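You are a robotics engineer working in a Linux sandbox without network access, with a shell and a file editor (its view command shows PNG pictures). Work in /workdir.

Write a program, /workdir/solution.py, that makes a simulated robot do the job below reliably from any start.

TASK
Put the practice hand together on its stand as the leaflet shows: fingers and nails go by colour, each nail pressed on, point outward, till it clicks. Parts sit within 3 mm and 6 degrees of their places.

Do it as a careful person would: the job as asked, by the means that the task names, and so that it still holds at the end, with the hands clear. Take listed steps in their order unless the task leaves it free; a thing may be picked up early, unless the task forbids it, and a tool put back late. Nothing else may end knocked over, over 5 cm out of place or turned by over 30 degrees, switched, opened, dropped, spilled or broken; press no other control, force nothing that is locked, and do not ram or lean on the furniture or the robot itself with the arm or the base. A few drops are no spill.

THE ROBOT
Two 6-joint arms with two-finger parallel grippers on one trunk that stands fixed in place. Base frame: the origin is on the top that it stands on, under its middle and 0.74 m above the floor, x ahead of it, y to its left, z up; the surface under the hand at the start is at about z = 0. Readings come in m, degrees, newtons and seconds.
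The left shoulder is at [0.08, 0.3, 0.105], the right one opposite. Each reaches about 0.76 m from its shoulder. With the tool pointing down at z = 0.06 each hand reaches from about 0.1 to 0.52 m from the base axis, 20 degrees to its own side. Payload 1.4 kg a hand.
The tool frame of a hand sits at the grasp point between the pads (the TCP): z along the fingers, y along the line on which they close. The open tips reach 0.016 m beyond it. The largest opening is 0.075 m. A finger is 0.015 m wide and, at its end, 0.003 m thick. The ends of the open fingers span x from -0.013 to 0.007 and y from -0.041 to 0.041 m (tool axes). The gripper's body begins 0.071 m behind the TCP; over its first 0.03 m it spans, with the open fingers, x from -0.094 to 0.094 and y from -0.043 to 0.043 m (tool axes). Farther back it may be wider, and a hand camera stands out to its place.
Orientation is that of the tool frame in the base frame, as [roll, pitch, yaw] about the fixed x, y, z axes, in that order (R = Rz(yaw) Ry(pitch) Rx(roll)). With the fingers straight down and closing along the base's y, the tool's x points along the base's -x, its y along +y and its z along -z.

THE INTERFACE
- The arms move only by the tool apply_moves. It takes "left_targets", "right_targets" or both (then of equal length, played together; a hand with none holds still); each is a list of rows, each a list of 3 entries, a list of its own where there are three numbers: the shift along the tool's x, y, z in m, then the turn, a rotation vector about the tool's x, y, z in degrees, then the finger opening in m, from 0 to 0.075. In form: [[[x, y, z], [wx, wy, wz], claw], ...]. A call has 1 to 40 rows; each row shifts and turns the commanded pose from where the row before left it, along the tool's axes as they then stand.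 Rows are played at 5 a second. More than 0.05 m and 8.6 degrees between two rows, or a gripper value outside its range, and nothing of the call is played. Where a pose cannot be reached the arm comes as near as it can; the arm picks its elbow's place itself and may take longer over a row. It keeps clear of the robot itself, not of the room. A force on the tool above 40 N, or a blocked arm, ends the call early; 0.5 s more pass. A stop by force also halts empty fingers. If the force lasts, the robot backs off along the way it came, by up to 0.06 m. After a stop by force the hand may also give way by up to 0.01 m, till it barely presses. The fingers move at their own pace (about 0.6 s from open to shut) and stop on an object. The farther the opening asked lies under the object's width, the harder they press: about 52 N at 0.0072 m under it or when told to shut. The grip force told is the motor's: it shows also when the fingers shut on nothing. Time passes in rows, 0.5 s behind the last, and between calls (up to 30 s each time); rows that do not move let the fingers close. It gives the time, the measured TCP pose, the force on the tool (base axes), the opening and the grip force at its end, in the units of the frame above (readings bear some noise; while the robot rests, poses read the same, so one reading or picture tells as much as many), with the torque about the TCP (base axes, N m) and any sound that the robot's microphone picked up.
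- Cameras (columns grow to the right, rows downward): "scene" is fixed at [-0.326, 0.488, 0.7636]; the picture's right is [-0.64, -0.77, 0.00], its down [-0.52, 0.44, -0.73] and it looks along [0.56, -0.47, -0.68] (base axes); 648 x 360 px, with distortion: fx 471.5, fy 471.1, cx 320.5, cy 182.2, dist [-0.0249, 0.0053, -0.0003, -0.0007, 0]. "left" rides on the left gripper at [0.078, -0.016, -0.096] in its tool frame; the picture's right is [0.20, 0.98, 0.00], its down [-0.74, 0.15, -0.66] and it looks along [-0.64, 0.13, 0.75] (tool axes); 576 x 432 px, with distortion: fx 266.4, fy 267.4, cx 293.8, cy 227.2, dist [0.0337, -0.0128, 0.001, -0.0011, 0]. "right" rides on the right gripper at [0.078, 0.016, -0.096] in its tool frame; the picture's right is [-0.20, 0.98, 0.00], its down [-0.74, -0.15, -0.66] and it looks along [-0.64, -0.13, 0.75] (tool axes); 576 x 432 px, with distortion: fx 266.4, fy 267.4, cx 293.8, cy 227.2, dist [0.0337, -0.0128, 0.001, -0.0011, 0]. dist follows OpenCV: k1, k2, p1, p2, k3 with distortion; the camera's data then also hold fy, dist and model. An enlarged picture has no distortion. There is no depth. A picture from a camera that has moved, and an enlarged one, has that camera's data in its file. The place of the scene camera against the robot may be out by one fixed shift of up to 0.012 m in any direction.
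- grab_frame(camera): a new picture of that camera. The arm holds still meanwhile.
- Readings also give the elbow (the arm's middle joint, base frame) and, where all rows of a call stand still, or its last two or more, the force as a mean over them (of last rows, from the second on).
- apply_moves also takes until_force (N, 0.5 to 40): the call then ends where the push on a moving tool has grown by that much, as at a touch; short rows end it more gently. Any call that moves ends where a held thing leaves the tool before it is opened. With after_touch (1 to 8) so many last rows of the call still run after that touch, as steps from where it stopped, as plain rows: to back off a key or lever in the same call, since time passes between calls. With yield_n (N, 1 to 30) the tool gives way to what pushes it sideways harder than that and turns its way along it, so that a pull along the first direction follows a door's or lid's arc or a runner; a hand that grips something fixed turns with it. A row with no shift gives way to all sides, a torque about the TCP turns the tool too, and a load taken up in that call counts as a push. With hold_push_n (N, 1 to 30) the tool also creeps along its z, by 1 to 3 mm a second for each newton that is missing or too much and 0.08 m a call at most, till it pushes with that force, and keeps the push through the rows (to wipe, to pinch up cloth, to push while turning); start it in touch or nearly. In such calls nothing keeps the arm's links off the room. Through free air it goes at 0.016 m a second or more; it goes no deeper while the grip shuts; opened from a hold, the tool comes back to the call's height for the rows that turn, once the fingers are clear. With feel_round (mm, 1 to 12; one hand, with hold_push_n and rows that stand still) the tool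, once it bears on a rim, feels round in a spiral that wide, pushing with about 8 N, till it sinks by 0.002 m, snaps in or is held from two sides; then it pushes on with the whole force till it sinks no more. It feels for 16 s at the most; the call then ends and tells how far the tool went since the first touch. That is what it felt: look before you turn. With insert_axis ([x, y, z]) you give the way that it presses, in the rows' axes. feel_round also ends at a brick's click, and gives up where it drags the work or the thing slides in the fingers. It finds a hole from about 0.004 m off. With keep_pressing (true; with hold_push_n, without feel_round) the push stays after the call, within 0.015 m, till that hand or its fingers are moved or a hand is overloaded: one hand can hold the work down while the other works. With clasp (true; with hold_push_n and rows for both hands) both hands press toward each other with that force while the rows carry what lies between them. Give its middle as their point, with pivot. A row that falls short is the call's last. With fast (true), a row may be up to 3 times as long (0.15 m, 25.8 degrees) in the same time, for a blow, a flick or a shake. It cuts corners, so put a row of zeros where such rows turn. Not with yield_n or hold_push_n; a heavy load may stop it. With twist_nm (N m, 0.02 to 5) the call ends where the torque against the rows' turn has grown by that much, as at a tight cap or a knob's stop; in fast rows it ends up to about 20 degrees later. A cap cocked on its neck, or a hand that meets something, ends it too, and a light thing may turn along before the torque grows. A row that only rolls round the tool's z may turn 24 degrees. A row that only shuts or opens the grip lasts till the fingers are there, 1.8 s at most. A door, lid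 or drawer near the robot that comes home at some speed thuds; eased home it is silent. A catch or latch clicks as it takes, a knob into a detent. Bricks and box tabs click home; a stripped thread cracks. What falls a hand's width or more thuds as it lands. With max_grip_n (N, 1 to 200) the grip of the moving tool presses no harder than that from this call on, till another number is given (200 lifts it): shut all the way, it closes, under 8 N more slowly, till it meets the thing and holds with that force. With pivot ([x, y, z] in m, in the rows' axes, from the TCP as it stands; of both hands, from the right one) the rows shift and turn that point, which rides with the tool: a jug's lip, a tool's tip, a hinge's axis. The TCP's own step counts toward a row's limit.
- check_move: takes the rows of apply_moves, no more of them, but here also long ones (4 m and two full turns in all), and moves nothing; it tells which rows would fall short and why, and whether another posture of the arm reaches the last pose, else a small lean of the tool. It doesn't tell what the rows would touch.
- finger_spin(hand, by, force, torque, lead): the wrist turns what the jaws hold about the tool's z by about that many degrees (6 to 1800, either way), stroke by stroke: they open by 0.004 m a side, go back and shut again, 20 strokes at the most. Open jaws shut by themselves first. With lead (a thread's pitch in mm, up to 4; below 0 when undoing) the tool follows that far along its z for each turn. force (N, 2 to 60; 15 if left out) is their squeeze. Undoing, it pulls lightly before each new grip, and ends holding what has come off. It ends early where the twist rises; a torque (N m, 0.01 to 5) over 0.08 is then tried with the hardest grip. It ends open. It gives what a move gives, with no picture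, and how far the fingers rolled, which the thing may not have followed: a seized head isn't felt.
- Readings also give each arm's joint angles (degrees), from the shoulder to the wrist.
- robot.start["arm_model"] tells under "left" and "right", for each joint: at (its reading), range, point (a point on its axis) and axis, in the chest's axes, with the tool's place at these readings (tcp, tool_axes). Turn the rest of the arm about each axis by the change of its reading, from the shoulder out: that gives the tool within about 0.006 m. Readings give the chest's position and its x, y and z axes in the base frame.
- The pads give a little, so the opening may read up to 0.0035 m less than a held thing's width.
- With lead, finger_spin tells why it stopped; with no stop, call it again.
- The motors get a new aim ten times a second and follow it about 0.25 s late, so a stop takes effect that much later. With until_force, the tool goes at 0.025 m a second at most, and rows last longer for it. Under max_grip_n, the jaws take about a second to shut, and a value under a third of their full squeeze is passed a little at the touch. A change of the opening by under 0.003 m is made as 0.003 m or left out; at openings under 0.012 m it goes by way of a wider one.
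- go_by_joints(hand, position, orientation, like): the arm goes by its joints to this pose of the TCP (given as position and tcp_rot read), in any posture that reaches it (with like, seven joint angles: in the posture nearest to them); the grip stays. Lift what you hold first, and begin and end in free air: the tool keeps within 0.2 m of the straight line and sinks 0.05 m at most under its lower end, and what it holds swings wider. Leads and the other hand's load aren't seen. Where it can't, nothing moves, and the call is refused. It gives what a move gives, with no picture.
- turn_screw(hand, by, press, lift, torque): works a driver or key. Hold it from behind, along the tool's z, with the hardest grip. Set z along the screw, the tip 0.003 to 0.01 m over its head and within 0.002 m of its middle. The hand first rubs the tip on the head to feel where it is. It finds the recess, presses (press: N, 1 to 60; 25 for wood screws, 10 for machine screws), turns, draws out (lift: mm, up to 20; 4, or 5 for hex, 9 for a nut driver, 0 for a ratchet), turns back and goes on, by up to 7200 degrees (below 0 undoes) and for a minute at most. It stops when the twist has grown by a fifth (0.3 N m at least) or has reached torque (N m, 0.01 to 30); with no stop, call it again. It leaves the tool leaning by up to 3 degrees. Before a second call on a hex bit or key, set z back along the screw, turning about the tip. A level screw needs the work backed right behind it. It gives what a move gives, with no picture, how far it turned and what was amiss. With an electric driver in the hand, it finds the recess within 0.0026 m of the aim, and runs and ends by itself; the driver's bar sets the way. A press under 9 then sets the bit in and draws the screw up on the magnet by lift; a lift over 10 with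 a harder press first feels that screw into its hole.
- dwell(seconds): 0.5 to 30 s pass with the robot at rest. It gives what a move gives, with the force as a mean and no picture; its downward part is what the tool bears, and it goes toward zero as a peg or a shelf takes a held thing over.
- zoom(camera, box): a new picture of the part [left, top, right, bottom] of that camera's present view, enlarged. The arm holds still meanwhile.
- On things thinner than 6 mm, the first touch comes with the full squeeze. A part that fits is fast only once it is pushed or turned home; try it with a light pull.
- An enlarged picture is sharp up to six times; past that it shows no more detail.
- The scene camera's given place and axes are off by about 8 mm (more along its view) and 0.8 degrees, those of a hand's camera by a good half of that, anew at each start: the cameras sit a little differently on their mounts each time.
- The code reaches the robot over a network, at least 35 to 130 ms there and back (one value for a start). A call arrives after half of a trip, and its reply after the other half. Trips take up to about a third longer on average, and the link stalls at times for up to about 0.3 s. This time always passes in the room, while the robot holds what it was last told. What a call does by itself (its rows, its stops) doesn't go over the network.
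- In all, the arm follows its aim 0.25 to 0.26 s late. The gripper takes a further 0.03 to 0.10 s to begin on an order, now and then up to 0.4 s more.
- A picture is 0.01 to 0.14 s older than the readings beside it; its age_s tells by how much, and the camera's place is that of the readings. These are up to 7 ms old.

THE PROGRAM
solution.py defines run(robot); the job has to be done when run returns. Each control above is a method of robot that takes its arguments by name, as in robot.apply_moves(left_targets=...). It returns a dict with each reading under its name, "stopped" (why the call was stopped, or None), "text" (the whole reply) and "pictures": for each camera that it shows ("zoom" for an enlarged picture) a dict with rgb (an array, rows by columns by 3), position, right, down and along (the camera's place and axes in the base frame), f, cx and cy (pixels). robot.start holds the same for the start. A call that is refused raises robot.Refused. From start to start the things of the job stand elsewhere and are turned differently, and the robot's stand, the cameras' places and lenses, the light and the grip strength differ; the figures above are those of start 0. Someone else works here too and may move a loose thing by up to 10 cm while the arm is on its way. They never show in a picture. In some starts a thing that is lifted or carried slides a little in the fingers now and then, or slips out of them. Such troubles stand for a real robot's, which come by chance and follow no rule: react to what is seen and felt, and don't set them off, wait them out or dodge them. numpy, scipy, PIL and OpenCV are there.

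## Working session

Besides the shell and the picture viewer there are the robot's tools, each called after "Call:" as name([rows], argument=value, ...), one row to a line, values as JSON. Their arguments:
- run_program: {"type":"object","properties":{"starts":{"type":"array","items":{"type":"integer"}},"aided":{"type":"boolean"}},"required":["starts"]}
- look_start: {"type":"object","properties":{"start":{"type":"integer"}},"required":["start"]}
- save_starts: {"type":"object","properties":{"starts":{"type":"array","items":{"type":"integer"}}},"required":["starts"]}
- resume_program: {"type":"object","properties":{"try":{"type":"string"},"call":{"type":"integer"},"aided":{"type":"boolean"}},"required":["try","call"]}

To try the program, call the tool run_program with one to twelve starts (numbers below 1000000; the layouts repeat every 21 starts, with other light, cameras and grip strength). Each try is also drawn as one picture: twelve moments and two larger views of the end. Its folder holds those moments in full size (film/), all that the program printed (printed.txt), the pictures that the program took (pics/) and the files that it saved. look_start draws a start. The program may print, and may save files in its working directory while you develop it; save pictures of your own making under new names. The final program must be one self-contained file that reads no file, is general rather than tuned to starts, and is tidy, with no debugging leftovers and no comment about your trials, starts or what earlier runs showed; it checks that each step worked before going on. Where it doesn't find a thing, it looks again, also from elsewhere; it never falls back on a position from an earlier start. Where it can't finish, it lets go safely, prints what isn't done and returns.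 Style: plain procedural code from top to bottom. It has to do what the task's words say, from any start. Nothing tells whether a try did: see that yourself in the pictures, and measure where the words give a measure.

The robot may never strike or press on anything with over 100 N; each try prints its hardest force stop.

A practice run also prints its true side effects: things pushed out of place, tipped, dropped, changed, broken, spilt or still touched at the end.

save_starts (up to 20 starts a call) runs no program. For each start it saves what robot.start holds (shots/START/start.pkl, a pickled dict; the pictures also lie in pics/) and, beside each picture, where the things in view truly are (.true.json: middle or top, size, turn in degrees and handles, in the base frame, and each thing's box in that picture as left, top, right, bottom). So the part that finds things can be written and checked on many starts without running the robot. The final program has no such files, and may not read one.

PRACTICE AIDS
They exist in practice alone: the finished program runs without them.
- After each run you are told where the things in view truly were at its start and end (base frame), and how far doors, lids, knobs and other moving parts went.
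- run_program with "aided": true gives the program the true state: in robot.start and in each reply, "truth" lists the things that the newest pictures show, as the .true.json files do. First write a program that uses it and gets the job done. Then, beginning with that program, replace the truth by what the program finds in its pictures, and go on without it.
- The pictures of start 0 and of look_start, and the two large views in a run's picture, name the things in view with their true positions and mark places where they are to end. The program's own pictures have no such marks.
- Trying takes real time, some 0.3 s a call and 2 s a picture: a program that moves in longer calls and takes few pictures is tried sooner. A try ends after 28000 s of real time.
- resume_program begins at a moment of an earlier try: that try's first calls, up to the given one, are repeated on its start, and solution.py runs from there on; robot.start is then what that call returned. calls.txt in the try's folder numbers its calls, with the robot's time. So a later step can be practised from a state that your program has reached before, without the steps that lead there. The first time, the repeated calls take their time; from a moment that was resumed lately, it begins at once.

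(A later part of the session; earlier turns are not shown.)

```bash
cd /workdir; cat runs/005_start0/printed.txt | head -130 | cut -c1-400; ls runs/005_start0/pics
```

```text
/workdir/runs/005_start0 3.13.15 (main, Aug  5 2026, 12:25:43) [GCC 15.3.0] 2 True
['stopped', 'text', 't', 'left_position', 'left_tcp_rot', 'left_wrist_force', 'left_wrist_torque', 'left_opening', 'left_finger_force', 'left_joint angles', 'left_elbow', 'right_position', 'right_tcp_rot', 'right_wrist_force', 'right_wrist_torque', 'right_opening', 'right_finger_force', 'right_joint angles', 'right_elbow', 'chest position', 'chest axes', 'truth', 'pictures', 'arm_model']
0.6106326580047607 t: 1.3
left_position: [0.3983, 0.2956, 0.1162]
left_tcp_rot: [-179.7, -0.6, -180.0]
left_wrist_force: [0.4, 0.6, 0.5]
left_mean force: [0.25, 0.01, 0.1]
left_wrist_torque: [0.01, 0.02, -0.01]
left_opening: 0.0749
left_finger_force: 0.0
left_joint angles: [0.5, 25.3, 0.0, 75.6, 79.7, 89.7, 0.5]
left_elbow: [0.1931, 0.299, 0.3439]
right_position: [0.3975, -0.2953, 0.1205]
right_tcp_rot: [179.7, -1.6, -179.9]
right_wrist_force: [0.6, 0.5, 0.0]
right_mean force: [0.06, 0.22, -0.04]
right_wrist_torque: [0.0, 0.0, 0.01]
right_opening: 0.0749
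right_finger_force: 0.0
right_joint angles: [0.6, 26.2, 0.0, 73.6, 81.8, 89.6, 0.5]
right_elbow: [0.1961, -0.2989, 0.3419]
right joints allow a turn about the tool's z of: [120.0, -120.0]
chest position: [0.0001, -0.0001, 0.1051]
chest axes: [[1.0, 0.0, 0.0], [0.0, 1.0, 0.0], [0.0, 0.0, 1.0]] dict_keys(['stopped', 'text', 't', 'left_position', 'left_tcp_rot', 'left_wrist_force', 'left_mean force', 'left_wrist_torque', 'left_opening', 'left_finger_force', 'left_joint angles', 'left_elbow', 'right_position', 'right_tcp_rot', 'right_wrist_force', 'right_mean force', 'right_wrist_torque', 'right_opening', 'right_finger_force',
0.001 2.0 [0.3974, -0.2948, 0.1207] [179.7, -1.6, -179.8] [0.7, -0.1, -0.1] [0.6, 26.2, 0.0, 73.6, 81.8, 89.6, 0.5]
0.001 2.8 [0.3973, -0.2942, 0.1205] [179.7, -1.6, -179.9] [-1.6, -0.6, -0.1] [0.7, 26.2, 0.0, 73.6, 81.8, 89.6, 0.6]
0.001 3.5 [0.3974, -0.2934, 0.1205] [179.7, -1.6, -179.9] [-0.3, 0.7, -0.2] [0.8, 26.2, 0.0, 73.6, 81.8, 89.6, 0.8]
0.001 4.3 [0.3976, -0.2928, 0.1206] [179.7, -1.6, -179.9] [-0.8, -0.3, -1.0] [0.9, 26.2, 0.0, 73.6, 81.8, 89.6, 0.9]
0.001 5.0 [0.3976, -0.2923, 0.1206] [179.7, -1.6, -179.9] [-0.9, 0.3, -0.3] [1.0, 26.2, 0.0, 73.6, 81.8, 89.6, 0.9]
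0.001 5.8 [0.3974, -0.2916, 0.1207] [179.7, -1.6, -179.9] [-1.5, 0.3, -0.8] [1.1, 26.2, 0.0, 73.6, 81.8, 89.6, 1.0]
0.001 6.5 [0.3975, -0.2905, 0.1207] [179.7, -1.5, -179.9] [0.6, -0.3, 0.2] [1.3, 26.2, 0.0, 73.6, 81.8, 89.6, 1.2]
0.001 7.3 [0.3974, -0.2895, 0.1205] [179.7, -1.5, -179.9] [0.3, 0.1, -0.3] [1.4, 26.2, 0.0, 73.6, 81.8, 89.6, 1.3]
-0.001 8.0 [0.3973, -0.2896, 0.1205] [179.7, -1.6, -179.9] [-0.6, -0.5, -1.0] [1.4, 26.2, 0.0, 73.6, 81.8, 89.6, 1.3]
-0.001 8.8 [0.3974, -0.29, 0.1205] [179.7, -1.6, -180.0] [-0.3, 0.2, -0.1] [1.3, 26.2, 0.0, 73.6, 81.8, 89.6, 1.3]
-0.001 9.5 [0.3976, -0.2907, 0.1207] [179.7, -1.5, 179.9] [0.5, -0.1, 0.2] [1.2, 26.1, 0.0, 73.6, 81.8, 89.6, 1.3]
-0.001 10.3 [0.3974, -0.2914, 0.1206] [179.7, -1.6, 179.9] [0.3, 0.1, -0.8] [1.1, 26.2, 0.0, 73.6, 81.8, 89.6, 1.2]
-0.001 11.0 [0.3975, -0.2917, 0.1206] [179.7, -1.6, 180.0] [-0.9, 0.1, 0.0] [1.1, 26.2, 0.0, 73.6, 81.8, 89.6, 1.1]
-0.001 11.8 [0.3975, -0.2917, 0.1206] [179.7, -1.6, 180.0] [0.5, 0.7, 0.7] [1.1, 26.2, 0.0, 73.6, 81.8, 89.6, 1.1]
-0.001 12.5 [0.3974, -0.2926, 0.1205] [179.7, -1.6, 180.0] [-0.1, 1.4, -0.2] [0.9, 26.2, 0.0, 73.6, 81.8, 89.6, 0.9]
-0.001 13.3 [0.3975, -0.2938, 0.1206] [179.7, -1.6, 180.0] [0.3, 0.3, 0.0] [0.8, 26.2, 0.0, 73.6, 81.8, 89.6, 0.7]
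-0.001 14.1 [0.3975, -0.2938, 0.1206] [179.7, -1.6, 180.0] [-0.3, -0.5, 0.9] [0.8, 26.2, 0.0, 73.6, 81.8, 89.6, 0.7]
-0.001 14.8 [0.3977, -0.2955, 0.1205] [179.7, -1.5, -180.0] [0.1, -0.4, 0.1] [0.5, 26.2, 0.0, 73.6, 81.8, 89.6, 0.5]
0.001 15.6 [0.3978, -0.2955, 0.1206] [179.7, -1.5, -180.0] [0.0, -0.1, 0.4] [0.5, 26.2, 0.0, 73.6, 81.8, 89.6, 0.5]
0.001 16.3 [0.3969, -0.2959, 0.1202] [179.7, -1.7, 180.0] [2.2, 0.4, 0.7] [0.5, 26.1, 0.0, 73.8, 81.8, 89.6, 0.4]
0.001 17.1 [0.3949, -0.2957, 0.1187] [179.7, -2.1, 180.0] [1.6, -0.4, 1.1] [0.5, 26.0, 0.0, 74.3, 81.7, 89.6, 0.5]
0.001 17.8 [0.3938, -0.2957, 0.118] [179.7, -2.2, 180.0] [1.8, -0.1, 0.3] [0.5, 25.9, 0.0, 74.7, 81.6, 89.6, 0.5]
0.001 18.6 [0.3929, -0.2961, 0.1184] [179.7, -2.2, 180.0] [1.0, 0.6, 0.5] [0.4, 25.6, 0.0, 75.0, 81.5, 89.6, 0.4]
0.001 19.3 [0.3919, -0.2961, 0.1177] [179.7, -2.2, 180.0] [0.5, -1.0, 0.7] [0.4, 25.4, 0.0, 75.5, 81.3, 89.6, 0.4]
0.001 20.1 [0.3908, -0.2959, 0.1184] [179.7, -2.2, 180.0] [2.9, 0.0, 0.9] [0.4, 25.1, 0.0, 75.7, 81.3, 89.6, 0.4]
0.001 20.8 [0.3899, -0.2961, 0.118] [179.7, -2.2, 180.0] [2.4, 0.3, 0.6] [0.4, 24.9, 0.0, 76.1, 81.1, 89.6, 0.4]
-0.001 21.6 [0.3897, -0.2964, 0.1179] [179.7, -2.3, 180.0] [-0.1, 0.6, -0.2] [0.4, 24.9, 0.0, 76.1, 81.2, 89.6, 0.3]
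-0.001 22.3 [0.3898, -0.2962, 0.118] [179.7, -2.3, 180.0] [-0.6, 0.3, -0.2] [0.4, 24.9, 0.0, 76.1, 81.2, 89.6, 0.4]
-0.001 23.1 [0.391, -0.2964, 0.1191] [179.7, -1.9, -179.9] [-1.6, 0.4, -1.2] [0.4, 24.9, 0.0, 75.8, 81.2, 89.6, 0.3]
-0.001 23.9 [0.3911, -0.2965, 0.1192] [179.7, -1.9, -179.9] [-0.3, 0.3, -0.6] [0.4, 24.9, 0.0, 75.8, 81.2, 89.6, 0.3]
-0.001 24.6 [0.3934, -0.2965, 0.1209] [179.7, -1.4, -179.9] [-1.0, -0.9, 0.8] [0.4, 25.0, 0.0, 75.2, 81.2, 89.6, 0.3]
-0.001 25.4 [0.3941, -0.2968, 0.122] [179.7, -1.2, -179.9] [-1.1, 0.6, -1.2] [0.4, 25.0, 0.0, 74.9, 81.3, 89.6, 0.3]
-0.001 26.1 [0.3955, -0.2965, 0.1221] [179.7, -1.2, -179.9] [-2.9, 0.6, -1.9] [0.4, 25.3, 0.0, 74.4, 81.4, 89.6, 0.3]
-0.001 26.9 [0.3966, -0.2963, 0.122] [179.7, -1.2, -179.9] [-1.6, -0.8, -1.6] [0.4, 25.6, 0.0, 74.1, 81.5, 89.6, 0.3]
-0.001 27.6 [0.3975, -0.2966, 0.1219] [179.7, -1.2, -179.9] [-1.5, -0.4, 0.0] [0.4, 25.8, 0.0, 73.7, 81.7, 89.6, 0.3]
-0.001 28.4 [0.3981, -0.2965, 0.122] [179.7, -1.2, -179.9] [-1.7, 0.1, 0.4] [0.4, 26.1, 0.0, 73.4, 81.8, 89.6, 0.3]
0.002 29.1 [0.3985, -0.2963, 0.1219] [179.7, -1.1, -179.9] [-1.7, 0.0, -0.3] [0.4, 26.1, 0.0, 73.4, 81.7, 89.6, 0.3]
0.002 29.9 [0.4, -0.2964, 0.1215] [179.7, -0.9, -179.9] [-0.3, 0.2, 0.9] [0.4, 26.1, 0.0, 73.4, 81.4, 89.6, 0.3]
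0.002 30.6 [0.3998, -0.2963, 0.1186] [179.7, -1.0, -179.9] [-0.2, 1.0, 0.6] [0.4, 26.1, 0.0, 74.1, 80.9, 89.6, 0.3]
0.002 31.4 [0.3991, -0.2966, 0.1163] [179.7, -1.1, -179.9] [0.6, 0.1, 0.8] [0.4, 26.1, 0.0, 74.6, 80.4, 89.6, 0.3]
0.002 32.1 [0.3999, -0.2965, 0.1148] [179.7, -1.0, -179.9] [0.9, 0.1, 0.8] [0.4, 26.1, 0.0, 74.9, 80.0, 89.6, 0.3]
0.002 32.9 [0.3993, -0.2963, 0.1116] [179.7, -1.2, -179.9] [-0.6, -0.4, 0.4] [0.4, 26.1, 0.0, 75.6, 79.5, 89.6, 0.3]
0.002 33.6 [0.3996, -0.2967, 0.1096] [179.7, -1.1, -179.9] [0.2, 0.0, 0.9] [0.4, 26.1, 0.0, 76.1, 78.9, 89.6, 0.3]
0.002 34.4 [0.3991, -0.2963, 0.1073] [179.7, -1.3, -179.9] [-0.4, -0.6, 0.7] [0.4, 26.1, 0.0, 76.6, 78.6, 89.6, 0.3]
-0.002 35.1 [0.399, -0.2963, 0.1074] [179.7, -1.3, -179.9] [-0.2, -0.8, 1.3] [0.4, 26.1, 0.0, 76.6, 78.6, 89.6, 0.3]
-0.002 35.9 [0.3978, -0.2963, 0.1081] [179.7, -1.6, -179.9] [0.4, 0.2, -0.2] [0.4, 26.1, 0.0, 76.5, 79.0, 89.6, 0.3]
-0.002 36.6 [0.398, -0.2967, 0.11] [179.7, -1.6, -180.0] [-3.2, 0.1, -0.2] [0.3, 26.2, 0.0, 76.0, 79.3, 89.6, 0.3]
-0.002 37.4 [0.3983, -0.2965, 0.1115] [179.7, -1.5, -179.9] [-2.2, -0.5, -1.4] [0.4, 26.1, 0.0, 75.7, 79.7, 89.6, 0.3]
-0.002 38.1 [0.3985, -0.2967, 0.1151] [179.7, -1.4, 180.0] [-1.6, -0.5, -0.6] [0.3, 26.1, 0.0, 74.9, 80.4, 89.6, 0.3]
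-0.002 38.9 [0.3991, -0.2967, 0.1173] [179.7, -1.3, 180.0] [-2.8, 0.5, -0.7] [0.3, 26.2, 0.0, 74.2, 80.9, 89.6, 0.3]
-0.002 39.7 [0.3989, -0.2962, 0.1203] [179.7, -1.2, -179.9] [-2.1, -0.2, -1.3] [0.4, 26.2, 0.0, 73.5, 81.5, 89.6, 0.3]
-0.002 40.5 [0.3991, -0.2965, 0.1229] [179.7, -1.2, -179.9] [-1.8, 0.7, 0.1] [0.4, 26.3, 0.0, 72.8, 82.1, 89.6, 0.3]
-0.002 41.2 [0.3992, -0.2965, 0.1245] [179.7, -1.2, -179.9] [-2.3, 0.5, 0.4] [0.4, 26.3, 0.0, 72.5, 82.4, 89.6, 0.3]
-0.002 42.0 [0.3995, -0.2966, 0.1272] [179.7, -1.1, -179.9] [-1.9, 0.4, -0.3] [0.4, 26.3, 0.0, 71.8, 83.0, 89.6, 0.3]
-0.002 42.8 [0.3988, -0.2969, 0.1284] [179.7, -1.2, 180.0] [-1.6, -0.5, -1.1] [0.3, 26.3, 0.0, 71.5, 83.4, 89.6, 0.3]
-0.002 43.5 [0.3984, -0.2972, 0.1305] [179.7, -1.2, 180.0] [-2.5, 0.9, -1.2] [0.3, 26.3, 0.0, 71.1, 83.8, 89.7, 0.3]
0.09745073318481445 {'stopped': None, 'text': 'right hand would fall short: row 1 (row 1: joint 4 at its end (1 is at the shoulder); short by 0.271 m and 0.0 degrees; no clear posture reaches the last pose from here)', 'right hand would fall short': 'row 1 (row 1: joint 4 at its end (1 is at the shoulder); short by 0.271 m and 0.0 degrees; no clear posture reaches the last pose from here)', 'truth
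0.6069796085357666 t: 44.6
left_position: [0.3983, 0.2958, 0.1163]
left_tcp_rot: [-179.7, -0.6, -180.0]
left_wrist_force: [-0.5, -0.2, 0.8]
left_wrist_torque: [0.03, 0.0, 0.01]
left_opening: 0.0749
left_finger_force: 0.1
left_joint angles: [0.5, 25.3, 0.0, 75.6, 79.7, 89.7, 0.4]
left_elbow: [0.1931, 0.299, 0.3439]
right_position: [0.3015, -0.1497, 0.0987]
right_tcp_rot: [180.0, -0.2, -179.8]
right_wrist_force: [1.7, 0.6, 0.5]
right_wrist_torque: [0.02, 0.04, 0.04]
right_opening: 0.0749
right_finger_force: 0.1
right_joint angles: [27.8, 11.5, 0.0, 97.9, 70.8, 89.9, 27.5]
right_elbow: [0.124, -0.2658, 0.364]
chest position: [0.0001, -0.0001, 0.1051]
chest axes: [[1.0, 0.0, 0.0], [0.0, 1.0, 0.0], [0.0, 0.0, 1.0]]
1.2700061798095703 t: 47.1
left_position: [0.3983, 0.2957, 0.1162]
left_tcp_rot: [-179.7, -0.6, -180.0]
left_wrist_force: [-0.8, -0.9, -0.6]
left_mean force: [-0.06, 0.0, -0.21]
left_wrist_torque: [0.0, 0.01, 0.0]
left_opening: 0.0749
left_finger_force: 0.1
left_joint angles: [0.5, 25.3, 0.0, 75.6, 79.7, 89.7, 0.5]
left_elbow: [0.1931, 0.299, 0.3439]
right_position: [0.3006, -0.149, 0.0986]
right_tcp_rot: [-180.0, -0.4, -179.6]
right_wrist_force: [1.0, 0.0, -1.0]
right_mean force: [0.72, 0.51, 0.14]
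right_wrist_torque: [-0.02, 0.0, 0.02]
right_opening: 0.0749
right_finger_force: 0.2
right_joint angles: [27.9, 11.6, 0.0, 97.9, 70.9, 89.9, 27.5]
right_elbow: [0.124, -0.2658, 0.364]
chest position: [0.0001, -0.0001, 0.1051]
chest axes: [[1.0, 0.0, 0.0], [0.0, 1.0, 0.0], [0.0, 0.0, 1.0]]
0.7732863426208496 taken dict_keys(['stopped', 'text', 'taken', 'truth', 'pictures'])
0.6460838317871094 3.01 times; it has an f, cx and cy of its own dict_keys(['stopped', 'text', '3.01 times; it has an f, cx and cy of its own', 'truth', 'pictures']) {'position': array([ 0.2232, -0.1337,  0.1954]), 'right': array([ 0.1953,  0.9808, -0.0014]), 'down': array([ 0.7439, -0.1471,  0.6519]), 'along': array([ 0.6391, -0.1283, -0.7583]), 'f': 802.6, 'cx': 280.9, 'cy': 382.1, 'age_s': 0.04
0.8782217502593994 t: 49.2
left_position: [0.3983, 0.2957, 0.1162]
left_tcp_rot: [-179.7, -0.6, -180.0]
left_wrist_force: [0.2, 0.1, 1.0]
left_mean force: [-0.05, 0.0, 0.01]
left_wrist_torque: [0.0, 0.05, 0.03]
left_opening: 0.0749
000_left.json
000_left.png
000_right.json
000_right.png
000_scene.json
000_scene.png
070_right.json
070_right.png
071_zoom.json
071_zoom.png
073_right.json
073_right.png
```

```bash
cd /workdir; cat > kin.py <<'E'
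import numpy as np, pickle
from scipy.spatial.transform import Rotation as Rot
def poe(m,q):
    R=np.eye(3);p=np.zeros(3)
    for a,pt,at,qq in zip(m['axis'],m['point'],m['at'],q):
        a=np.array(a,float)
        if np.linalg.norm(a)<.5: continue
        r=Rot.from_rotvec(a/np.linalg.norm(a)*np.radians(qq-at)).as_matrix()
        p=p+R@(np.array(pt)-r@np.array(pt));R=R@r
    return R,p
if __name__=='__main__':
  np.set_printoptions(precision=4,suppress=True)
  for s in (0,1,9,13):
    d=pickle.load(open(f'shots/{s}/start.pkl','rb'))
    for h in ('left','right'):
        m=d['arm_model'][h]
        q0=[0,0,0,90,0,90,0]
        print(s,h)
        for k in range(7):
            R,p=poe(dict(axis=m['axis'][:k],point=m['point'][:k],at=m['at'][:k]),q0[:k])
            print('  ',R@m['point'][k]+p,R@m['axis'][k])
        R,p=poe(m,q0); print('  tcp',R@m['tcp']+p,(R@np.array(m['tool_axes']).T).T.ravel())
E
python3 kin.py; python3 - <<'E'
import pickle
for s in range(24):
    d=pickle.load(open(f'/workdir/shots/{s}/start.pkl','rb'))
    print(s,[(c,p['rgb'].shape[:2],p['f'],p['cx'],p['cy'],list(p.get('dist',[0])[:2])) for c,p in d['pictures'].items() if c!='left'], d['left_tcp_rot'],d['right_tcp_rot'])
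E
```

```text
0 left
   [ 0.06    0.3    -0.0409] [ 0.  0. -1.]
   [ 0.08  0.3  -0.  ] [0. 1. 0.]
   [0.08 0.3  0.  ] [0. 0. 0.]
   [0.08   0.2999 0.264 ] [0. 1. 0.]
   [0.325  0.2999 0.324 ] [ 0.  1. -0.]
   [0.399  0.2999 0.3635] [-0. -0.  1.]
   [0.4343 0.3    0.324 ] [-1.     -0.     -0.0001]
  tcp [0.5653 0.3    0.28  ] [ 0.0001  0.0001 -1.     -0.      1.      0.      1.      0.      0.0001]
0 right
   [ 0.06   -0.3    -0.0409] [0. 0. 1.]
   [ 0.08 -0.3  -0.  ] [-0.0001  1.      0.    ]
   [ 0.08 -0.3   0.  ] [0. 0. 0.]
   [ 0.08  -0.3    0.264] [-0.0001  1.     -0.    ]
   [ 0.325 -0.3    0.324] [-0.0001  1.     -0.    ]
   [ 0.399  -0.3     0.3634] [-0.0002 -0.     -1.    ]
   [ 0.4343 -0.2999  0.324 ] [ 1.      0.     -0.0001]
  tcp [ 0.5653 -0.3     0.2799] [-0.0001  0.0001 -1.     -0.0001  1.      0.      1.      0.     -0.0001]
1 left
   [ 0.06    0.3    -0.0409] [ 0.  0. -1.]
   [ 0.08    0.2999 -0.    ] [-0.0001  1.      0.    ]
   [ 0.08    0.2999 -0.    ] [0. 0. 0.]
   [0.0799 0.3    0.264 ] [-0.0001  1.      0.    ]
   [0.3249 0.3    0.324 ] [-0.0001  1.     -0.    ]
   [0.3989 0.3001 0.3636] [-0.     -0.      1.0001]
   [0.4343 0.3    0.324 ] [-1.     -0.     -0.0001]
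  tcp [0.5652 0.3    0.2801] [ 0.0001  0.     -1.     -0.      1.      0.      1.      0.      0.0001]
1 right
   [ 0.06   -0.3    -0.0409] [0. 0. 1.]
   [ 0.08 -0.3   0.  ] [0. 1. 0.]
   [ 0.08 -0.3   0.  ] [0. 0. 0.]
   [ 0.08  -0.3    0.264] [0. 1. 0.]
   [ 0.325 -0.3    0.324] [0. 1. 0.]
   [ 0.3991 -0.3     0.3635] [-0.0001  0.     -1.    ]
   [ 0.4344 -0.3     0.324 ] [ 1.     -0.     -0.0001]
  tcp [ 0.5654 -0.3     0.28  ] [-0.0001  0.     -1.      0.0001  1.     -0.0001  1.     -0.     -0.0001]
9 left
   [ 0.06    0.3    -0.0409] [ 0.  0. -1.]
   [0.08 0.3  0.  ] [-0.0001  1.      0.    ]
   [0.08 0.3  0.  ] [0. 0. 0.]
   [0.08   0.3    0.2641] [-0.0001  1.     -0.    ]
   [0.325  0.3    0.3241] [-0.0001  1.     -0.    ]
   [0.399  0.3    0.3635] [-0. -0.  1.]
   [0.4343 0.3    0.3241] [-1.     -0.0001 -0.0001]
  tcp [0.5652 0.3    0.28  ] [ 0.0001  0.     -1.     -0.      1.      0.      1.      0.0001  0.0001]
9 right
   [ 0.06   -0.3    -0.0409] [0. 0. 1.]
   [ 0.08 -0.3  -0.  ] [0.0001 1.     0.    ]
   [ 0.08 -0.3  -0.  ] [0. 0. 0.]
   [ 0.08  -0.3    0.264] [0.0001 1.     0.    ]
   [ 0.325 -0.3    0.324] [ 0.0001  1.     -0.    ]
   [ 0.399  -0.3     0.3635] [-0.0002 -0.     -1.    ]
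   [ 0.4342 -0.3     0.324 ] [ 1.      0.     -0.0002]
  tcp [ 0.5652 -0.3001  0.28  ] [-0.0002  0.     -1.      0.      1.     -0.      1.      0.     -0.0002]
13 left
   [ 0.06    0.3    -0.0409] [ 0.  0. -1.]
   [0.08 0.3  0.  ] [-0.0001  1.      0.    ]
   [0.08 0.3  0.  ] [0. 0. 0.]
   [0.08   0.3    0.2641] [-0.0001  1.      0.    ]
   [0.3249 0.3    0.3241] [-0.0001  1.     -0.    ]
   [0.399  0.3001 0.3636] [-0.0001 -0.      1.    ]
   [0.4342 0.3    0.3241] [-1.  0. -0.]
  tcp [0.5653 0.3001 0.2801] [ 0.0001 -0.0001 -1.     -0.      1.     -0.      1.     -0.      0.    ]
13 right
   [ 0.06   -0.3    -0.0409] [0. 0. 1.]
   [ 0.08 -0.3  -0.  ] [0.0001 1.     0.    ]
   [ 0.08 -0.3  -0.  ] [0. 0. 0.]
   [ 0.08   -0.3     0.2641] [ 0.0001  1.     -0.    ]
   [ 0.325 -0.3    0.324] [ 0.0001  1.     -0.    ]
   [ 0.399  -0.3001  0.3635] [-0.  0. -1.]
   [ 0.4343 -0.3001  0.324 ] [ 1.     -0.0001 -0.0001]
  tcp [ 0.5653 -0.3     0.28  ] [-0.0001 -0.     -1.      0.      1.     -0.0001  1.     -0.0001 -0.0001]
0 [('scene', (360, 648), 471.5, 320.5, 182.2, [np.float64(-0.0249), np.float64(0.0053)]), ('right', (432, 576), 266.4, 293.8, 227.2, [np.float64(0.0337), np.float64(-0.0128)])] [-179.7, -0.6, -180.0] [179.7, -1.6, 180.0]
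1 [('scene', (360, 648), 443.7, 320.5, 182.2, [np.float64(-0.0249), np.float64(0.0053)]), ('right', (432, 576), 266.4, 293.8, 227.2, [np.float64(0.0337), np.float64(-0.0128)])] [-179.7, -1.7, -179.8] [-180.0, -1.6, 179.9]
2 [('scene', (360, 648), 431.2, 320.5, 182.2, [np.float64(-0.0249), np.float64(0.0053)]), ('right', (432, 576), 266.4, 293.8, 227.2, [np.float64(0.0337), np.float64(-0.0128)])] [-179.6, -0.7, -180.0] [180.0, -1.6, -179.9]
3 [('scene', (360, 648), 471.5, 320.5, 182.2, [np.float64(-0.0249), np.float64(0.0053)]), ('right', (432, 576), 266.4, 293.8, 227.2, [np.float64(0.0337), np.float64(-0.0128)])] [-179.5, -0.9, 180.0] [179.7, -1.6, -180.0]
4 [('scene', (360, 648), 409.3, 320.5, 182.2, [np.float64(-0.0249), np.float64(0.0053)]), ('right', (432, 576), 266.4, 293.8, 227.2, [np.float64(0.0337), np.float64(-0.0128)])] [-179.6, -1.3, 180.0] [179.8, 0.2, 179.4]
5 [('scene', (360, 648), 471.5, 320.5, 182.2, [np.float64(-0.0249), np.float64(0.0053)]), ('right', (432, 576), 266.4, 293.8, 227.2, [np.float64(0.0337), np.float64(-0.0128)])] [-179.6, -1.1, -180.0] [179.6, -1.5, 180.0]
6 [('scene', (360, 648), 471.5, 320.5, 182.2, [np.float64(-0.0249), np.float64(0.0053)]), ('right', (432, 576), 266.4, 293.8, 227.2, [np.float64(0.0337), np.float64(-0.0128)])] [-179.7, -1.7, -180.0] [-179.9, -1.5, 179.9]
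7 [('scene', (360, 648), 411.1, 320.5, 182.2, [np.float64(-0.0249), np.float64(0.0053)]), ('right', (432, 576), 266.4, 293.8, 227.2, [np.float64(0.0337), np.float64(-0.0128)])] [-179.7, -1.3, 180.0] [179.6, 0.5, -179.9]
8 [('scene', (360, 648), 471.5, 320.5, 182.2, [np.float64(-0.0249), np.float64(0.0053)]), ('right', (432, 576), 266.4, 293.8, 227.2, [np.float64(0.0337), np.float64(-0.0128)])] [-179.6, -1.1, -180.0] [179.6, -1.7, -179.7]
9 [('scene', (360, 648), 471.5, 320.5, 182.2, [np.float64(-0.0249), np.float64(0.0053)]), ('right', (432, 576), 266.4, 293.8, 227.2, [np.float64(0.0337), np.float64(-0.0128)])] [-179.6, -1.0, -179.9] [179.6, -1.2, 179.9]
10 [('scene', (360, 648), 453.2, 320.5, 182.2, [np.float64(-0.0249), np.float64(0.0053)]), ('right', (432, 576), 266.4, 293.8, 227.2, [np.float64(0.0337), np.float64(-0.0128)])] [-179.6, -0.8, 179.9] [179.6, -1.6, -180.0]
11 [('scene', (360, 648), 360.9, 320.5, 182.2, [np.float64(-0.0249), np.float64(0.0053)]), ('right', (432, 576), 266.4, 293.8, 227.2, [np.float64(0.0337), np.float64(-0.0128)])] [-179.5, -1.0, 180.0] [179.6, -1.5, 179.6]
12 [('scene', (360, 648), 471.5, 320.5, 182.2, [np.float64(-0.0249), np.float64(0.0053)]), ('right', (432, 576), 266.4, 293.8, 227.2, [np.float64(0.0337), np.float64(-0.0128)])] [-179.5, -1.0, 180.0] [179.7, -1.6, 179.9]
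13 [('scene', (360, 648), 430.1, 320.5, 182.2, [np.float64(-0.0249), np.float64(0.0053)]), ('right', (432, 576), 266.4, 293.8, 227.2, [np.float64(0.0337), np.float64(-0.0128)])] [179.8, -0.8, -179.9] [-179.5, -0.4, 179.8]
14 [('scene', (360, 648), 427.1, 320.5, 182.2, [np.float64(-0.0249), np.float64(0.0053)]), ('right', (432, 576), 266.4, 293.8, 227.2, [np.float64(0.0337), np.float64(-0.0128)])] [-179.7, -1.3, -179.9] [179.9, -1.6, -179.9]
15 [('scene', (360, 648), 454.7, 320.5, 182.2, [np.float64(-0.0249), np.float64(0.0053)]), ('right', (432, 576), 266.4, 293.8, 227.2, [np.float64(0.0337), np.float64(-0.0128)])] [-179.7, -1.1, -180.0] [-179.4, -1.6, -179.5]
16 [('scene', (360, 648), 398.9, 320.5, 182.2, [np.float64(-0.0249), np.float64(0.0053)]), ('right', (432, 576), 266.4, 293.8, 227.2, [np.float64(0.0337), np.float64(-0.0128)])] [-179.5, -0.7, -180.0] [-179.9, -2.0, -179.9]
17 [('scene', (360, 648), 393.1, 320.5, 182.2, [np.float64(-0.0249), np.float64(0.0053)]), ('right', (432, 576), 266.4, 293.8, 227.2, [np.float64(0.0337), np.float64(-0.0128)])] [-179.6, -0.6, -180.0] [-179.6, -0.4, 179.7]
18 [('scene', (360, 648), 471.5, 320.5, 182.2, [np.float64(-0.0249), np.float64(0.0053)]), ('right', (432, 576), 266.4, 293.8, 227.2, [np.float64(0.0337), np.float64(-0.0128)])] [-179.6, -0.9, -179.9] [179.7, -1.7, -180.0]
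19 [('scene', (360, 648), 461.8, 320.5, 182.2, [np.float64(-0.0249), np.float64(0.0053)]), ('right', (432, 576), 266.4, 293.8, 227.2, [np.float64(0.0337), np.float64(-0.0128)])] [-179.6, -1.2, -180.0] [179.7, -1.1, -179.8]
20 [('scene', (360, 648), 471.5, 320.5, 182.2, [np.float64(-0.0249), np.float64(0.0053)]), ('right', (432, 576), 266.4, 293.8, 227.2, [np.float64(0.0337), np.float64(-0.0128)])] [-179.6, -1.0, -180.0] [179.6, -2.0, -179.1]
21 [('scene', (360, 648), 471.5, 320.5, 182.2, [np.float64(-0.0249), np.float64(0.0053)]), ('right', (432, 576), 266.4, 293.8, 227.2, [np.float64(0.0337), np.float64(-0.0128)])] [-179.7, -0.6, 180.0] [179.7, -1.5, 180.0]
22 [('scene', (360, 648), 466.6, 320.5, 182.2, [np.float64(-0.0249), np.float64(0.0053)]), ('right', (432, 576), 266.4, 293.8, 227.2, [np.float64(0.0337), np.float64(-0.0128)])] [-179.8, -1.7, -179.8] [-180.0, -1.6, 179.9]
23 [('scene', (360, 648), 471.5, 320.5, 182.2, [np.float64(-0.0249), np.float64(0.0053)]), ('right', (432, 576), 266.4, 293.8, 227.2, [np.float64(0.0337), np.float64(-0.0128)])] [-179.7, -0.7, -180.0] [-180.0, -1.6, -179.9]
```

View /workdir/runs/005_start0/pics/073_right.png

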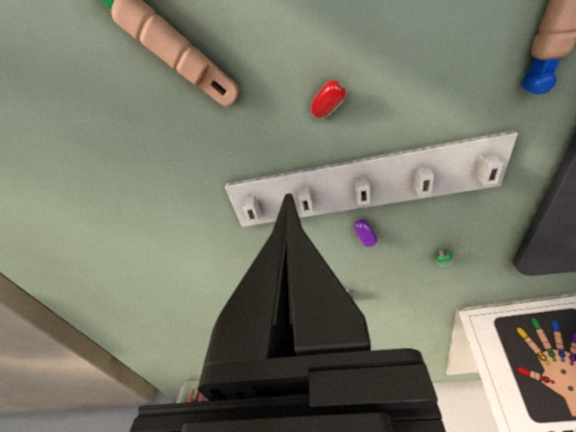

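```bash
cd /workdir; cat > dev.py <<'E'
import numpy as np, pickle, time, cv2
from scipy.spatial.transform import Rotation as Rot
np.set_printoptions(precision=4,suppress=True,linewidth=200)
BASE={'left':np.array([0.06,0.3,0.105]),'right':np.array([0.06,-0.3,0.105])}
R0=np.array([[0,0,1],[0,1,0],[-1,0,0.]])
TCP=np.array([0.044,0,0.1663])
LO=np.radians([-148,-88,2,-88,-88,-118]);HI=np.radians([148,118,175,88,88,118])
L1=0.264;L2=np.hypot(.245,.06);OFF=np.arctan2(.06,.245)
def rx(a):c,s=np.cos(a),np.sin(a);return np.array([[1,0,0],[0,c,-s],[0,s,c]])
def ry(a):c,s=np.cos(a),np.sin(a);return np.array([[c,0,s],[0,1,0],[-s,0,c]])
def rz(a):c,s=np.cos(a),np.sin(a);return np.array([[c,-s,0],[s,c,0],[0,0,1]])
def fk(h,q):
    A=rz(q[0]);p=BASE[h]+A@[0.02,0,0]
    p=p+A@ry(q[1])@[0,0,L1]
    p=p+A@ry(q[1]+q[2]-np.pi/2)@[.245,0,.06]
    B=A@ry(q[1]+q[2]+q[3]-np.pi/2);p=p+B@[.074,0,0]
    R=B@rz(-q[4])@rx(q[5])@R0
    return p+R@TCP,R
def ik(h,p,R,margin=0.02):
    W=p-R@TCP-BASE[h];q1=np.arctan2(W[1],W[0])
    M=rz(-q1)@R@R0.T
    b=np.arcsin(np.clip(-M[1,0],-1,1));a=np.arctan2(-M[2,0],M[0,0]);c=np.arctan2(-M[1,2],M[1,1])
    if a<-1.5:a+=2*np.pi
    r=np.hypot(W[0],W[1])-.02-.074*np.cos(a);z=W[2]+.074*np.sin(a)
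    d=np.hypot(r,z);cs=(d*d-L1*L1-L2*L2)/(2*L1*L2)
    if abs(cs)>1:return None
    e=np.arccos(cs);q2=np.arctan2(r,z)-np.arctan2(L2*np.sin(e),L1+L2*np.cos(e));q3=e+OFF
    q=np.array([q1,q2,q3,a+np.pi/2-q2-q3,b,c])
    if (q<LO+margin).any() or (q>HI-margin).any():return None
    return q
def joints(h,r):
    j=np.array(r[h+'_joint angles'])[[0,1,3,4,5,6]];j[4]-=90
    if h=='left':j[[0,4,5]]*=-1
    return np.radians(j)
def pose(h,r):
    return np.array(r[h+'_position']),Rot.from_euler('xyz',r[h+'_tcp_rot'],degrees=True).as_matrix()
DOWN=np.diag([-1.,1,-1])
def orient(yaw,tilt=0,side=0):
    "yaw: direction (deg) the camera looks; tilt>0 swings the tips that way"
    return rz(np.radians(yaw))@ry(-np.radians(tilt))@rx(np.radians(side))@DOWN
CAM={'left':(np.array([.078,-.016,-.096]),np.array([[.2,.98,0],[-.74,.15,-.66],[-.64,.13,.75]]).T),
     'right':(np.array([.078,.016,-.096]),np.array([[-.2,.98,0],[-.74,-.15,-.66],[-.64,-.13,.75]]).T)}
class Dev:
    def __init__(s,robot):
        s.r=robot;s.last=robot.start;s.cmd={h:pose(h,robot.start) for h in BASE};s.grip={h:robot.start[h+'_opening'] for h in BASE};s.log=[];s.n=0
        s.grip={h:min(.075,max(0,g)) for h,g in s.grip.items()}
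        s.truth={}
        s.note(robot.start)
    def note(s,r):
        if 'left_position' in r:s.last=r
        t=r.get('truth')
        if t:
            for o in (t['things'] if isinstance(t,dict) else t):s.truth[o['name']]=o
        return r
    def rows(s,h,path,g):
        p0,Ra=s.cmd[h];rows=[]
        for p,R in path:
            w=Rot.from_matrix(Ra.T@R).as_rotvec()
            rows.append([list(map(float,Ra.T@(p-p0))),list(map(float,np.degrees(w))),float(g)]);p0,Ra=p,R
        return rows
    def play(s,h,path,g=None,**kw):
        if g is not None:s.grip[h]=g
        for i in range(0,len(path),40):
            part=path[i:i+40]
            r=s.note(s.r.apply_moves(**{h+'_targets':s.rows(h,part,s.grip[h])},**kw));s.cmd[h]=part[-1]
            if r['stopped']:
                print('STOP',r['stopped']);s.cmd[h]=pose(h,r);break
        return r
    def line(s,h,p,R=None,g=None,step=.03,hold=0,**kw):
        p0,Ra=s.cmd[h];p=np.array(p,float);R=Ra if R is None else R
        w=Rot.from_matrix(Ra.T@R).as_rotvec()
        n=int(max(1,np.ceil(np.linalg.norm(p-p0)/step),np.ceil(np.degrees(np.linalg.norm(w))/8)))
        path=[(p0+(p-p0)*k/n,Ra@Rot.from_rotvec(w*k/n).as_matrix()) for k in range(1,n+1)]+[(p,R)]*hold
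        return s.play(h,path,g,**kw)
    def jmove(s,h,p,R,g=None,hold=1):
        q1=ik(h,np.array(p,float),R)
        if q1 is None:print('no ik',p);return None
        q0=ik(h,*s.cmd[h],margin=-.1)
        if q0 is None:q0=joints(h,s.last)
        for n in range(1,200):
            path=[s.cmd[h]]+[fk(h,q0+(q1-q0)*k/n) for k in range(1,n+1)]
            if all(np.linalg.norm(a[0]-b[0])<.04 and Rot.from_matrix(a[1].T@b[1]).magnitude()<np.radians(8.3) for a,b in zip(path,path[1:])):break
        return s.play(h,path[1:]+[path[-1]]*hold,g)
    def shot(s,cam,box=None,tag=''):
        r=s.note(s.r.grab_frame(camera=cam) if box is None else s.r.zoom(camera=cam,box=[int(round(b)) for b in box]))
        pic=r['pictures'][cam if box is None else 'zoom']
        rec=dict(pic=pic,cam=cam,box=box,tag=tag,read={k:v for k,v in s.last.items() if k not in('pictures','text','truth','arm_model')},truth=dict(s.truth),cmd=dict(s.cmd))
        s.n+=1;pickle.dump(rec,open('rec_%03d.pkl'%s.n,'wb'));cv2.imwrite('rec_%03d_%s.png'%(s.n,tag),pic['rgb'][:,:,::-1])
        return pic
    def campose(s,h):
        p,R=pose(h,s.last);return p+R@CAM[h][0],R@CAM[h][1]
    def zoomat(s,cam,pt,k,tag='',c=None):
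        if cam=='scene':
            pic=s.r.start['pictures']['scene'];C=pic['position'];R=np.array([pic['right'],pic['down'],pic['along']]).T
        else:
            pic=s.r.start['pictures'][cam];C,R=s.campose(cam)
        v=R.T@(np.array(pt)-C);u=pic['cx']+pic['f']*v[0]/v[2];w=pic['cy']+pic['f']*v[1]/v[2]
        H,W=pic['rgb'].shape[:2];a=W/k/2;b=H/k/2
        u=np.clip(u,a,W-a);w=np.clip(w,b,H-b)
        return s.shot(cam,[u-a,w-b,u+a,w+b],tag)
    def view(s,h,pt,yaw,tilt,dist,up=20,g=None):
        "put the camera so that pt is seen `up` degrees above the optical axis at this distance"
        R=orient(yaw,tilt);Rc=R@CAM[h][1]
        C=np.array(pt)-dist*Rc@[0,-np.sin(np.radians(up)),np.cos(np.radians(up))]
        p=C-R@CAM[h][0]
        if p[2]<.03:print('low',p);return None
        return s.jmove(h,p,R,g)
E
cat > solution.py <<'E'
import sys; sys.path.insert(0,'/workdir')
from dev import *
def run(robot):
    d=Dev(robot)
    print(robot.start['truth'] if 0 else type(robot.start['truth']))
    T={k:np.array(v['centre']) for k,v in d.truth.items()}
    h='right'
    for name,k,dist in (('red almond nail',5,.14),('green ball finger',2.5,.15)):
        for yaw,tilt in ((-60,0),(-10,0),(40,0),(90,0),(130,0),(40,-20),(40,20),(-30,20),(100,20)):
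            r=d.view(h,T[name],yaw,tilt,dist+.02,up=12)
            if r is None: continue
            q=joints(h,r);p,R=fk(h,q);print(name,yaw,tilt,p-pose(h,r)[0],pose(h,r)[0]-d.cmd[h][0],np.degrees(q))
            d.zoomat(h,T[name],k*.8,name.split()[0])
    d.jmove(h,[.3,-.3,.15],orient(0))
    h='left'
    for yaw,tilt in ((-60,0),(-10,0),(40,0),(90,0),(20,-25),(-60,-25),(90,-25),(20,10)):
        r=d.view(h,T['practice palm'],yaw,tilt,.22,up=20)
        if r is None: continue
        d.zoomat(h,T['practice palm'],2,'palm')
    for yaw,tilt in ((-90,0),(-50,0),(-10,0),(-50,-25),(-110,-25)):
        r=d.view(h,T['hand stand'],yaw,tilt,.27,up=25)
        if r is None: continue
        d.shot(h,None,'stand')
        d.zoomat(h,[.31,.152,.02],3,'pins')
E
```

```text
(no output)
```

Call:
run_program(starts=[0], aided=true)

```text
start 0: the program ran to its end; ended at 69 s after 51 calls; force stops 0; side effects: none; picture: runs/006_start0/film.png
truly, at the start (base frame, m): hand stand middle [0.361, 0.152, 0.015], turned -92.0 degrees; practice palm middle [0.232, 0.361, 0.011], turned -76.0 degrees; red ball thumb middle [0.146, 0.213, 0.008], turned 160.0 degrees; yellow ball finger middle [0.155, -0.029, 0.008], turned -75.0 degrees; green ball finger middle [0.227, -0.212, 0.008], turned -52.0 degrees; blue ball finger middle [0.256, 0.008, 0.008], turned 85.0 degrees; purple ball finger middle [0.096, -0.099, 0.008], turned 86.0 degrees; red almond nail middle [0.276, -0.124, 0.006], turned -138.0 degrees; yellow almond nail middle [0.446, -0.213, 0.006], turned 86.0 degrees; green almond nail middle [0.448, -0.027, 0.006], turned -69.0 degrees; blue almond nail middle [0.491, -0.132, 0.006], turned -138.0 degrees; purple almond nail middle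 [0.398, -0.103, 0.006], turned 114.0 degrees; tip holder middle [0.347, -0.105, 0.01], turned 90.0 degrees; leaflet middle [0.628, 0.22, 0.133], turned -86.0 degrees; tall glass middle [0.69, -0.399, 0.075], turned -90.0 degrees; art brush middle [0.705, -0.385, 0.125], turned 5.0 degrees
truly, at the end (base frame, m): hand stand middle [0.361, 0.152, 0.015], turned -92.0 degrees; practice palm middle [0.232, 0.361, 0.011], turned -76.0 degrees; red ball thumb middle [0.146, 0.213, 0.008], turned 160.0 degrees; yellow ball finger middle [0.155, -0.029, 0.008], turned -75.0 degrees; green ball finger middle [0.227, -0.212, 0.008], turned -52.0 degrees; blue ball finger middle [0.256, 0.008, 0.008], turned 85.0 degrees; purple ball finger middle [0.096, -0.099, 0.008], turned 86.0 degrees; red almond nail middle [0.276, -0.124, 0.006], turned -138.0 degrees; yellow almond nail middle [0.446, -0.213, 0.006], turned 86.0 degrees; green almond nail middle [0.448, -0.027, 0.006], turned -69.0 degrees; blue almond nail middle [0.491, -0.132, 0.006], turned -138.0 degrees; purple almond nail middle [0.398, -0.103, 0.006], turned 114.0 degrees; tip holder middle [0.347, -0.105, 0.01], turned 90.0 degrees; tall glass middle [0.69, -0.399, 0.075], turned -90.0 degrees; leaflet middle [0.628, 0.22, 0.133], turned -86.0 degrees
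<class 'list'>
red almond nail -60 0 [-0.      0.0003  0.0001] [ 0.0003 -0.0005 -0.    ] [ 29.4   3.5 118.5  58.2  -0.2  89.1]
red almond nail -10 0 [-0.0001 -0.0003 -0.0003] [-0.0003 -0.0016  0.0006] [ 32.3  10.3 110.7  58.8   0.   42.7]
red almond nail 40 0 [0.0006 0.0002 0.0001] [-0.0008 -0.0024  0.0012] [ 38.8  13.  107.1  59.4   0.   -0.5]
red almond nail 90 0 [-0.0001  0.     -0.    ] [ 0.0015 -0.0003 -0.0012] [ 45.5  11.3 109.9  59.    0.  -44. ]
red almond nail 130 0 [0.0003 0.0002 0.    ] [ 0.0017 -0.0004 -0.0003] [ 48.3   5.4 116.5  58.2   0.  -81. ]
red almond nail 40 -20 [ 0.     -0.0002 -0.0004] [-0.0006  0.0009  0.0009] [39.5 35.2 82.8 81.3  0.2 -0.8]
red almond nail 40 20 [-0.      0.0002  0.    ] [0.0001 0.0009 0.0006] [ 39.2  -7.2 128.9  38.5  -0.2  -0.9]
red almond nail -30 20 [-0.      0.0001 -0.0001] [-0.0017 -0.0015 -0.0012] [ 44.6   0.  121.7  52.8  19.   73.8]
red almond nail 100 20 [-0.      0.0001  0.0003] [-0.0001 -0.0004 -0.0004] [ 34.   -0.8 122.3  50.3 -17.9 -64.6]
green ball finger -60 0 [-0.0001 -0.0001  0.0002] [0.0016 0.0022 0.0014] [ 15.7 -15.4 132.4  62.5  -0.3  75.2]
green ball finger -10 0 [-0.0001 -0.0004 -0.0001] [-0.003 -0.002 -0.001] [ 20.8  -9.2 128.3  61.3  -0.1  31.5]
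green ball finger 40 0 [-0.0001 -0.0002 -0.0001] [-0.0022 -0.0033 -0.0007] [ 29.4  -7.9 127.1  61.   -0.1 -10. ]
green ball finger 90 0 [ 0.0001  0.0002 -0.0001] [0.0024 0.0008 0.0007] [ 37.5 -11.2 129.4  61.5  -0.1 -51.7]
green ball finger 130 0 [0.0002 0.0002 0.0002] [0.002  0.0022 0.0006] [ 40.6 -17.8 134.2  63.   -0.1 -88.8]
green ball finger 40 -20 [ 0.0001  0.     -0.0002] [-0.0014  0.0005 -0.0001] [ 32.6  14.8 110.   74.4   2.3  -7.4]
green ball finger 40 20 [-0.0001  0.0002 -0.0001] [0.0038 0.0026 0.0068] [ 26.9 -21.7 135.3  55.6  -3.  -12.1]
green ball finger -30 20 [ 0.0002 -0.0001 -0.0001] [ 0.0055 -0.0191  0.0069] [ 27.1 -21.7 135.3  55.4  -2.8 -11.4]
green ball finger 100 20 [ 0.     -0.0004  0.0004] [ 0.0195 -0.0026  0.0008] [  24.8   -1.4  122.1   77.1   -6.4 -117.3]
no ik [0.2762 0.3775 0.1089]
no ik [0.3623 0.1462 0.1778]
no ik [0.3657 0.1484 0.1778]
no ik [0.367  0.1523 0.1778]
no ik [0.4096 0.0961 0.1601]
no ik [0.3369 0.0819 0.1601]
```

```bash
cd /workdir; cat > mont.py <<'E'
import sys,cv2,numpy as np,glob
def mont(fs,out,cols=3,w=None):
    ims=[cv2.imread(f) if isinstance(f,str) else f for f in fs]
    W=w or max(i.shape[1] for i in ims); H=int(W*max(i.shape[0]/i.shape[1] for i in ims))+1
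    cells=[]
    for f,i in zip(fs,ims):
        i=cv2.resize(i,(W,int(i.shape[0]*W/i.shape[1])),interpolation=cv2.INTER_AREA if W<i.shape[1] else cv2.INTER_CUBIC)
        o=np.zeros((H,W,3),np.uint8);o[:i.shape[0]]=i
        if isinstance(f,str):cv2.putText(o,f.split('/')[-1][:-4],(4,14),0,.45,(255,255,255),1)
        cells.append(o)
    while len(cells)%cols:cells.append(cells[0]*0)
    cv2.imwrite(out,np.vstack([np.hstack(cells[i:i+cols]) for i in range(0,len(cells),cols)]))
if __name__=='__main__':
    mont(sys.argv[4:],sys.argv[1],int(sys.argv[2]),int(sys.argv[3]) or None)
E
ls runs/006_start0/*.png; python3 mont.py v/a.png 3 500 runs/006_start0/rec_*red.png;  python3 mont.py v/b.png 3 500 runs/006_start0/rec_*green.png;python3 mont.py v/c.png 3 500 runs/006_start0/rec_*palm.png
```

```text
runs/006_start0/film.png
runs/006_start0/rec_001_red.png
runs/006_start0/rec_002_red.png
runs/006_start0/rec_003_red.png
runs/006_start0/rec_004_red.png
runs/006_start0/rec_005_red.png
runs/006_start0/rec_006_red.png
runs/006_start0/rec_007_red.png
runs/006_start0/rec_008_red.png
runs/006_start0/rec_009_red.png
runs/006_start0/rec_010_green.png
runs/006_start0/rec_011_green.png
runs/006_start0/rec_012_green.png
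runs/006_start0/rec_013_green.png
runs/006_start0/rec_014_green.png
runs/006_start0/rec_015_green.png
runs/006_start0/rec_016_green.png
runs/006_start0/rec_017_green.png
runs/006_start0/rec_018_green.png
runs/006_start0/rec_019_palm.png
runs/006_start0/rec_020_palm.png
runs/006_start0/rec_021_palm.png
runs/006_start0/rec_022_palm.png
runs/006_start0/rec_023_palm.png
runs/006_start0/rec_024_palm.png
runs/006_start0/rec_025_palm.png
```

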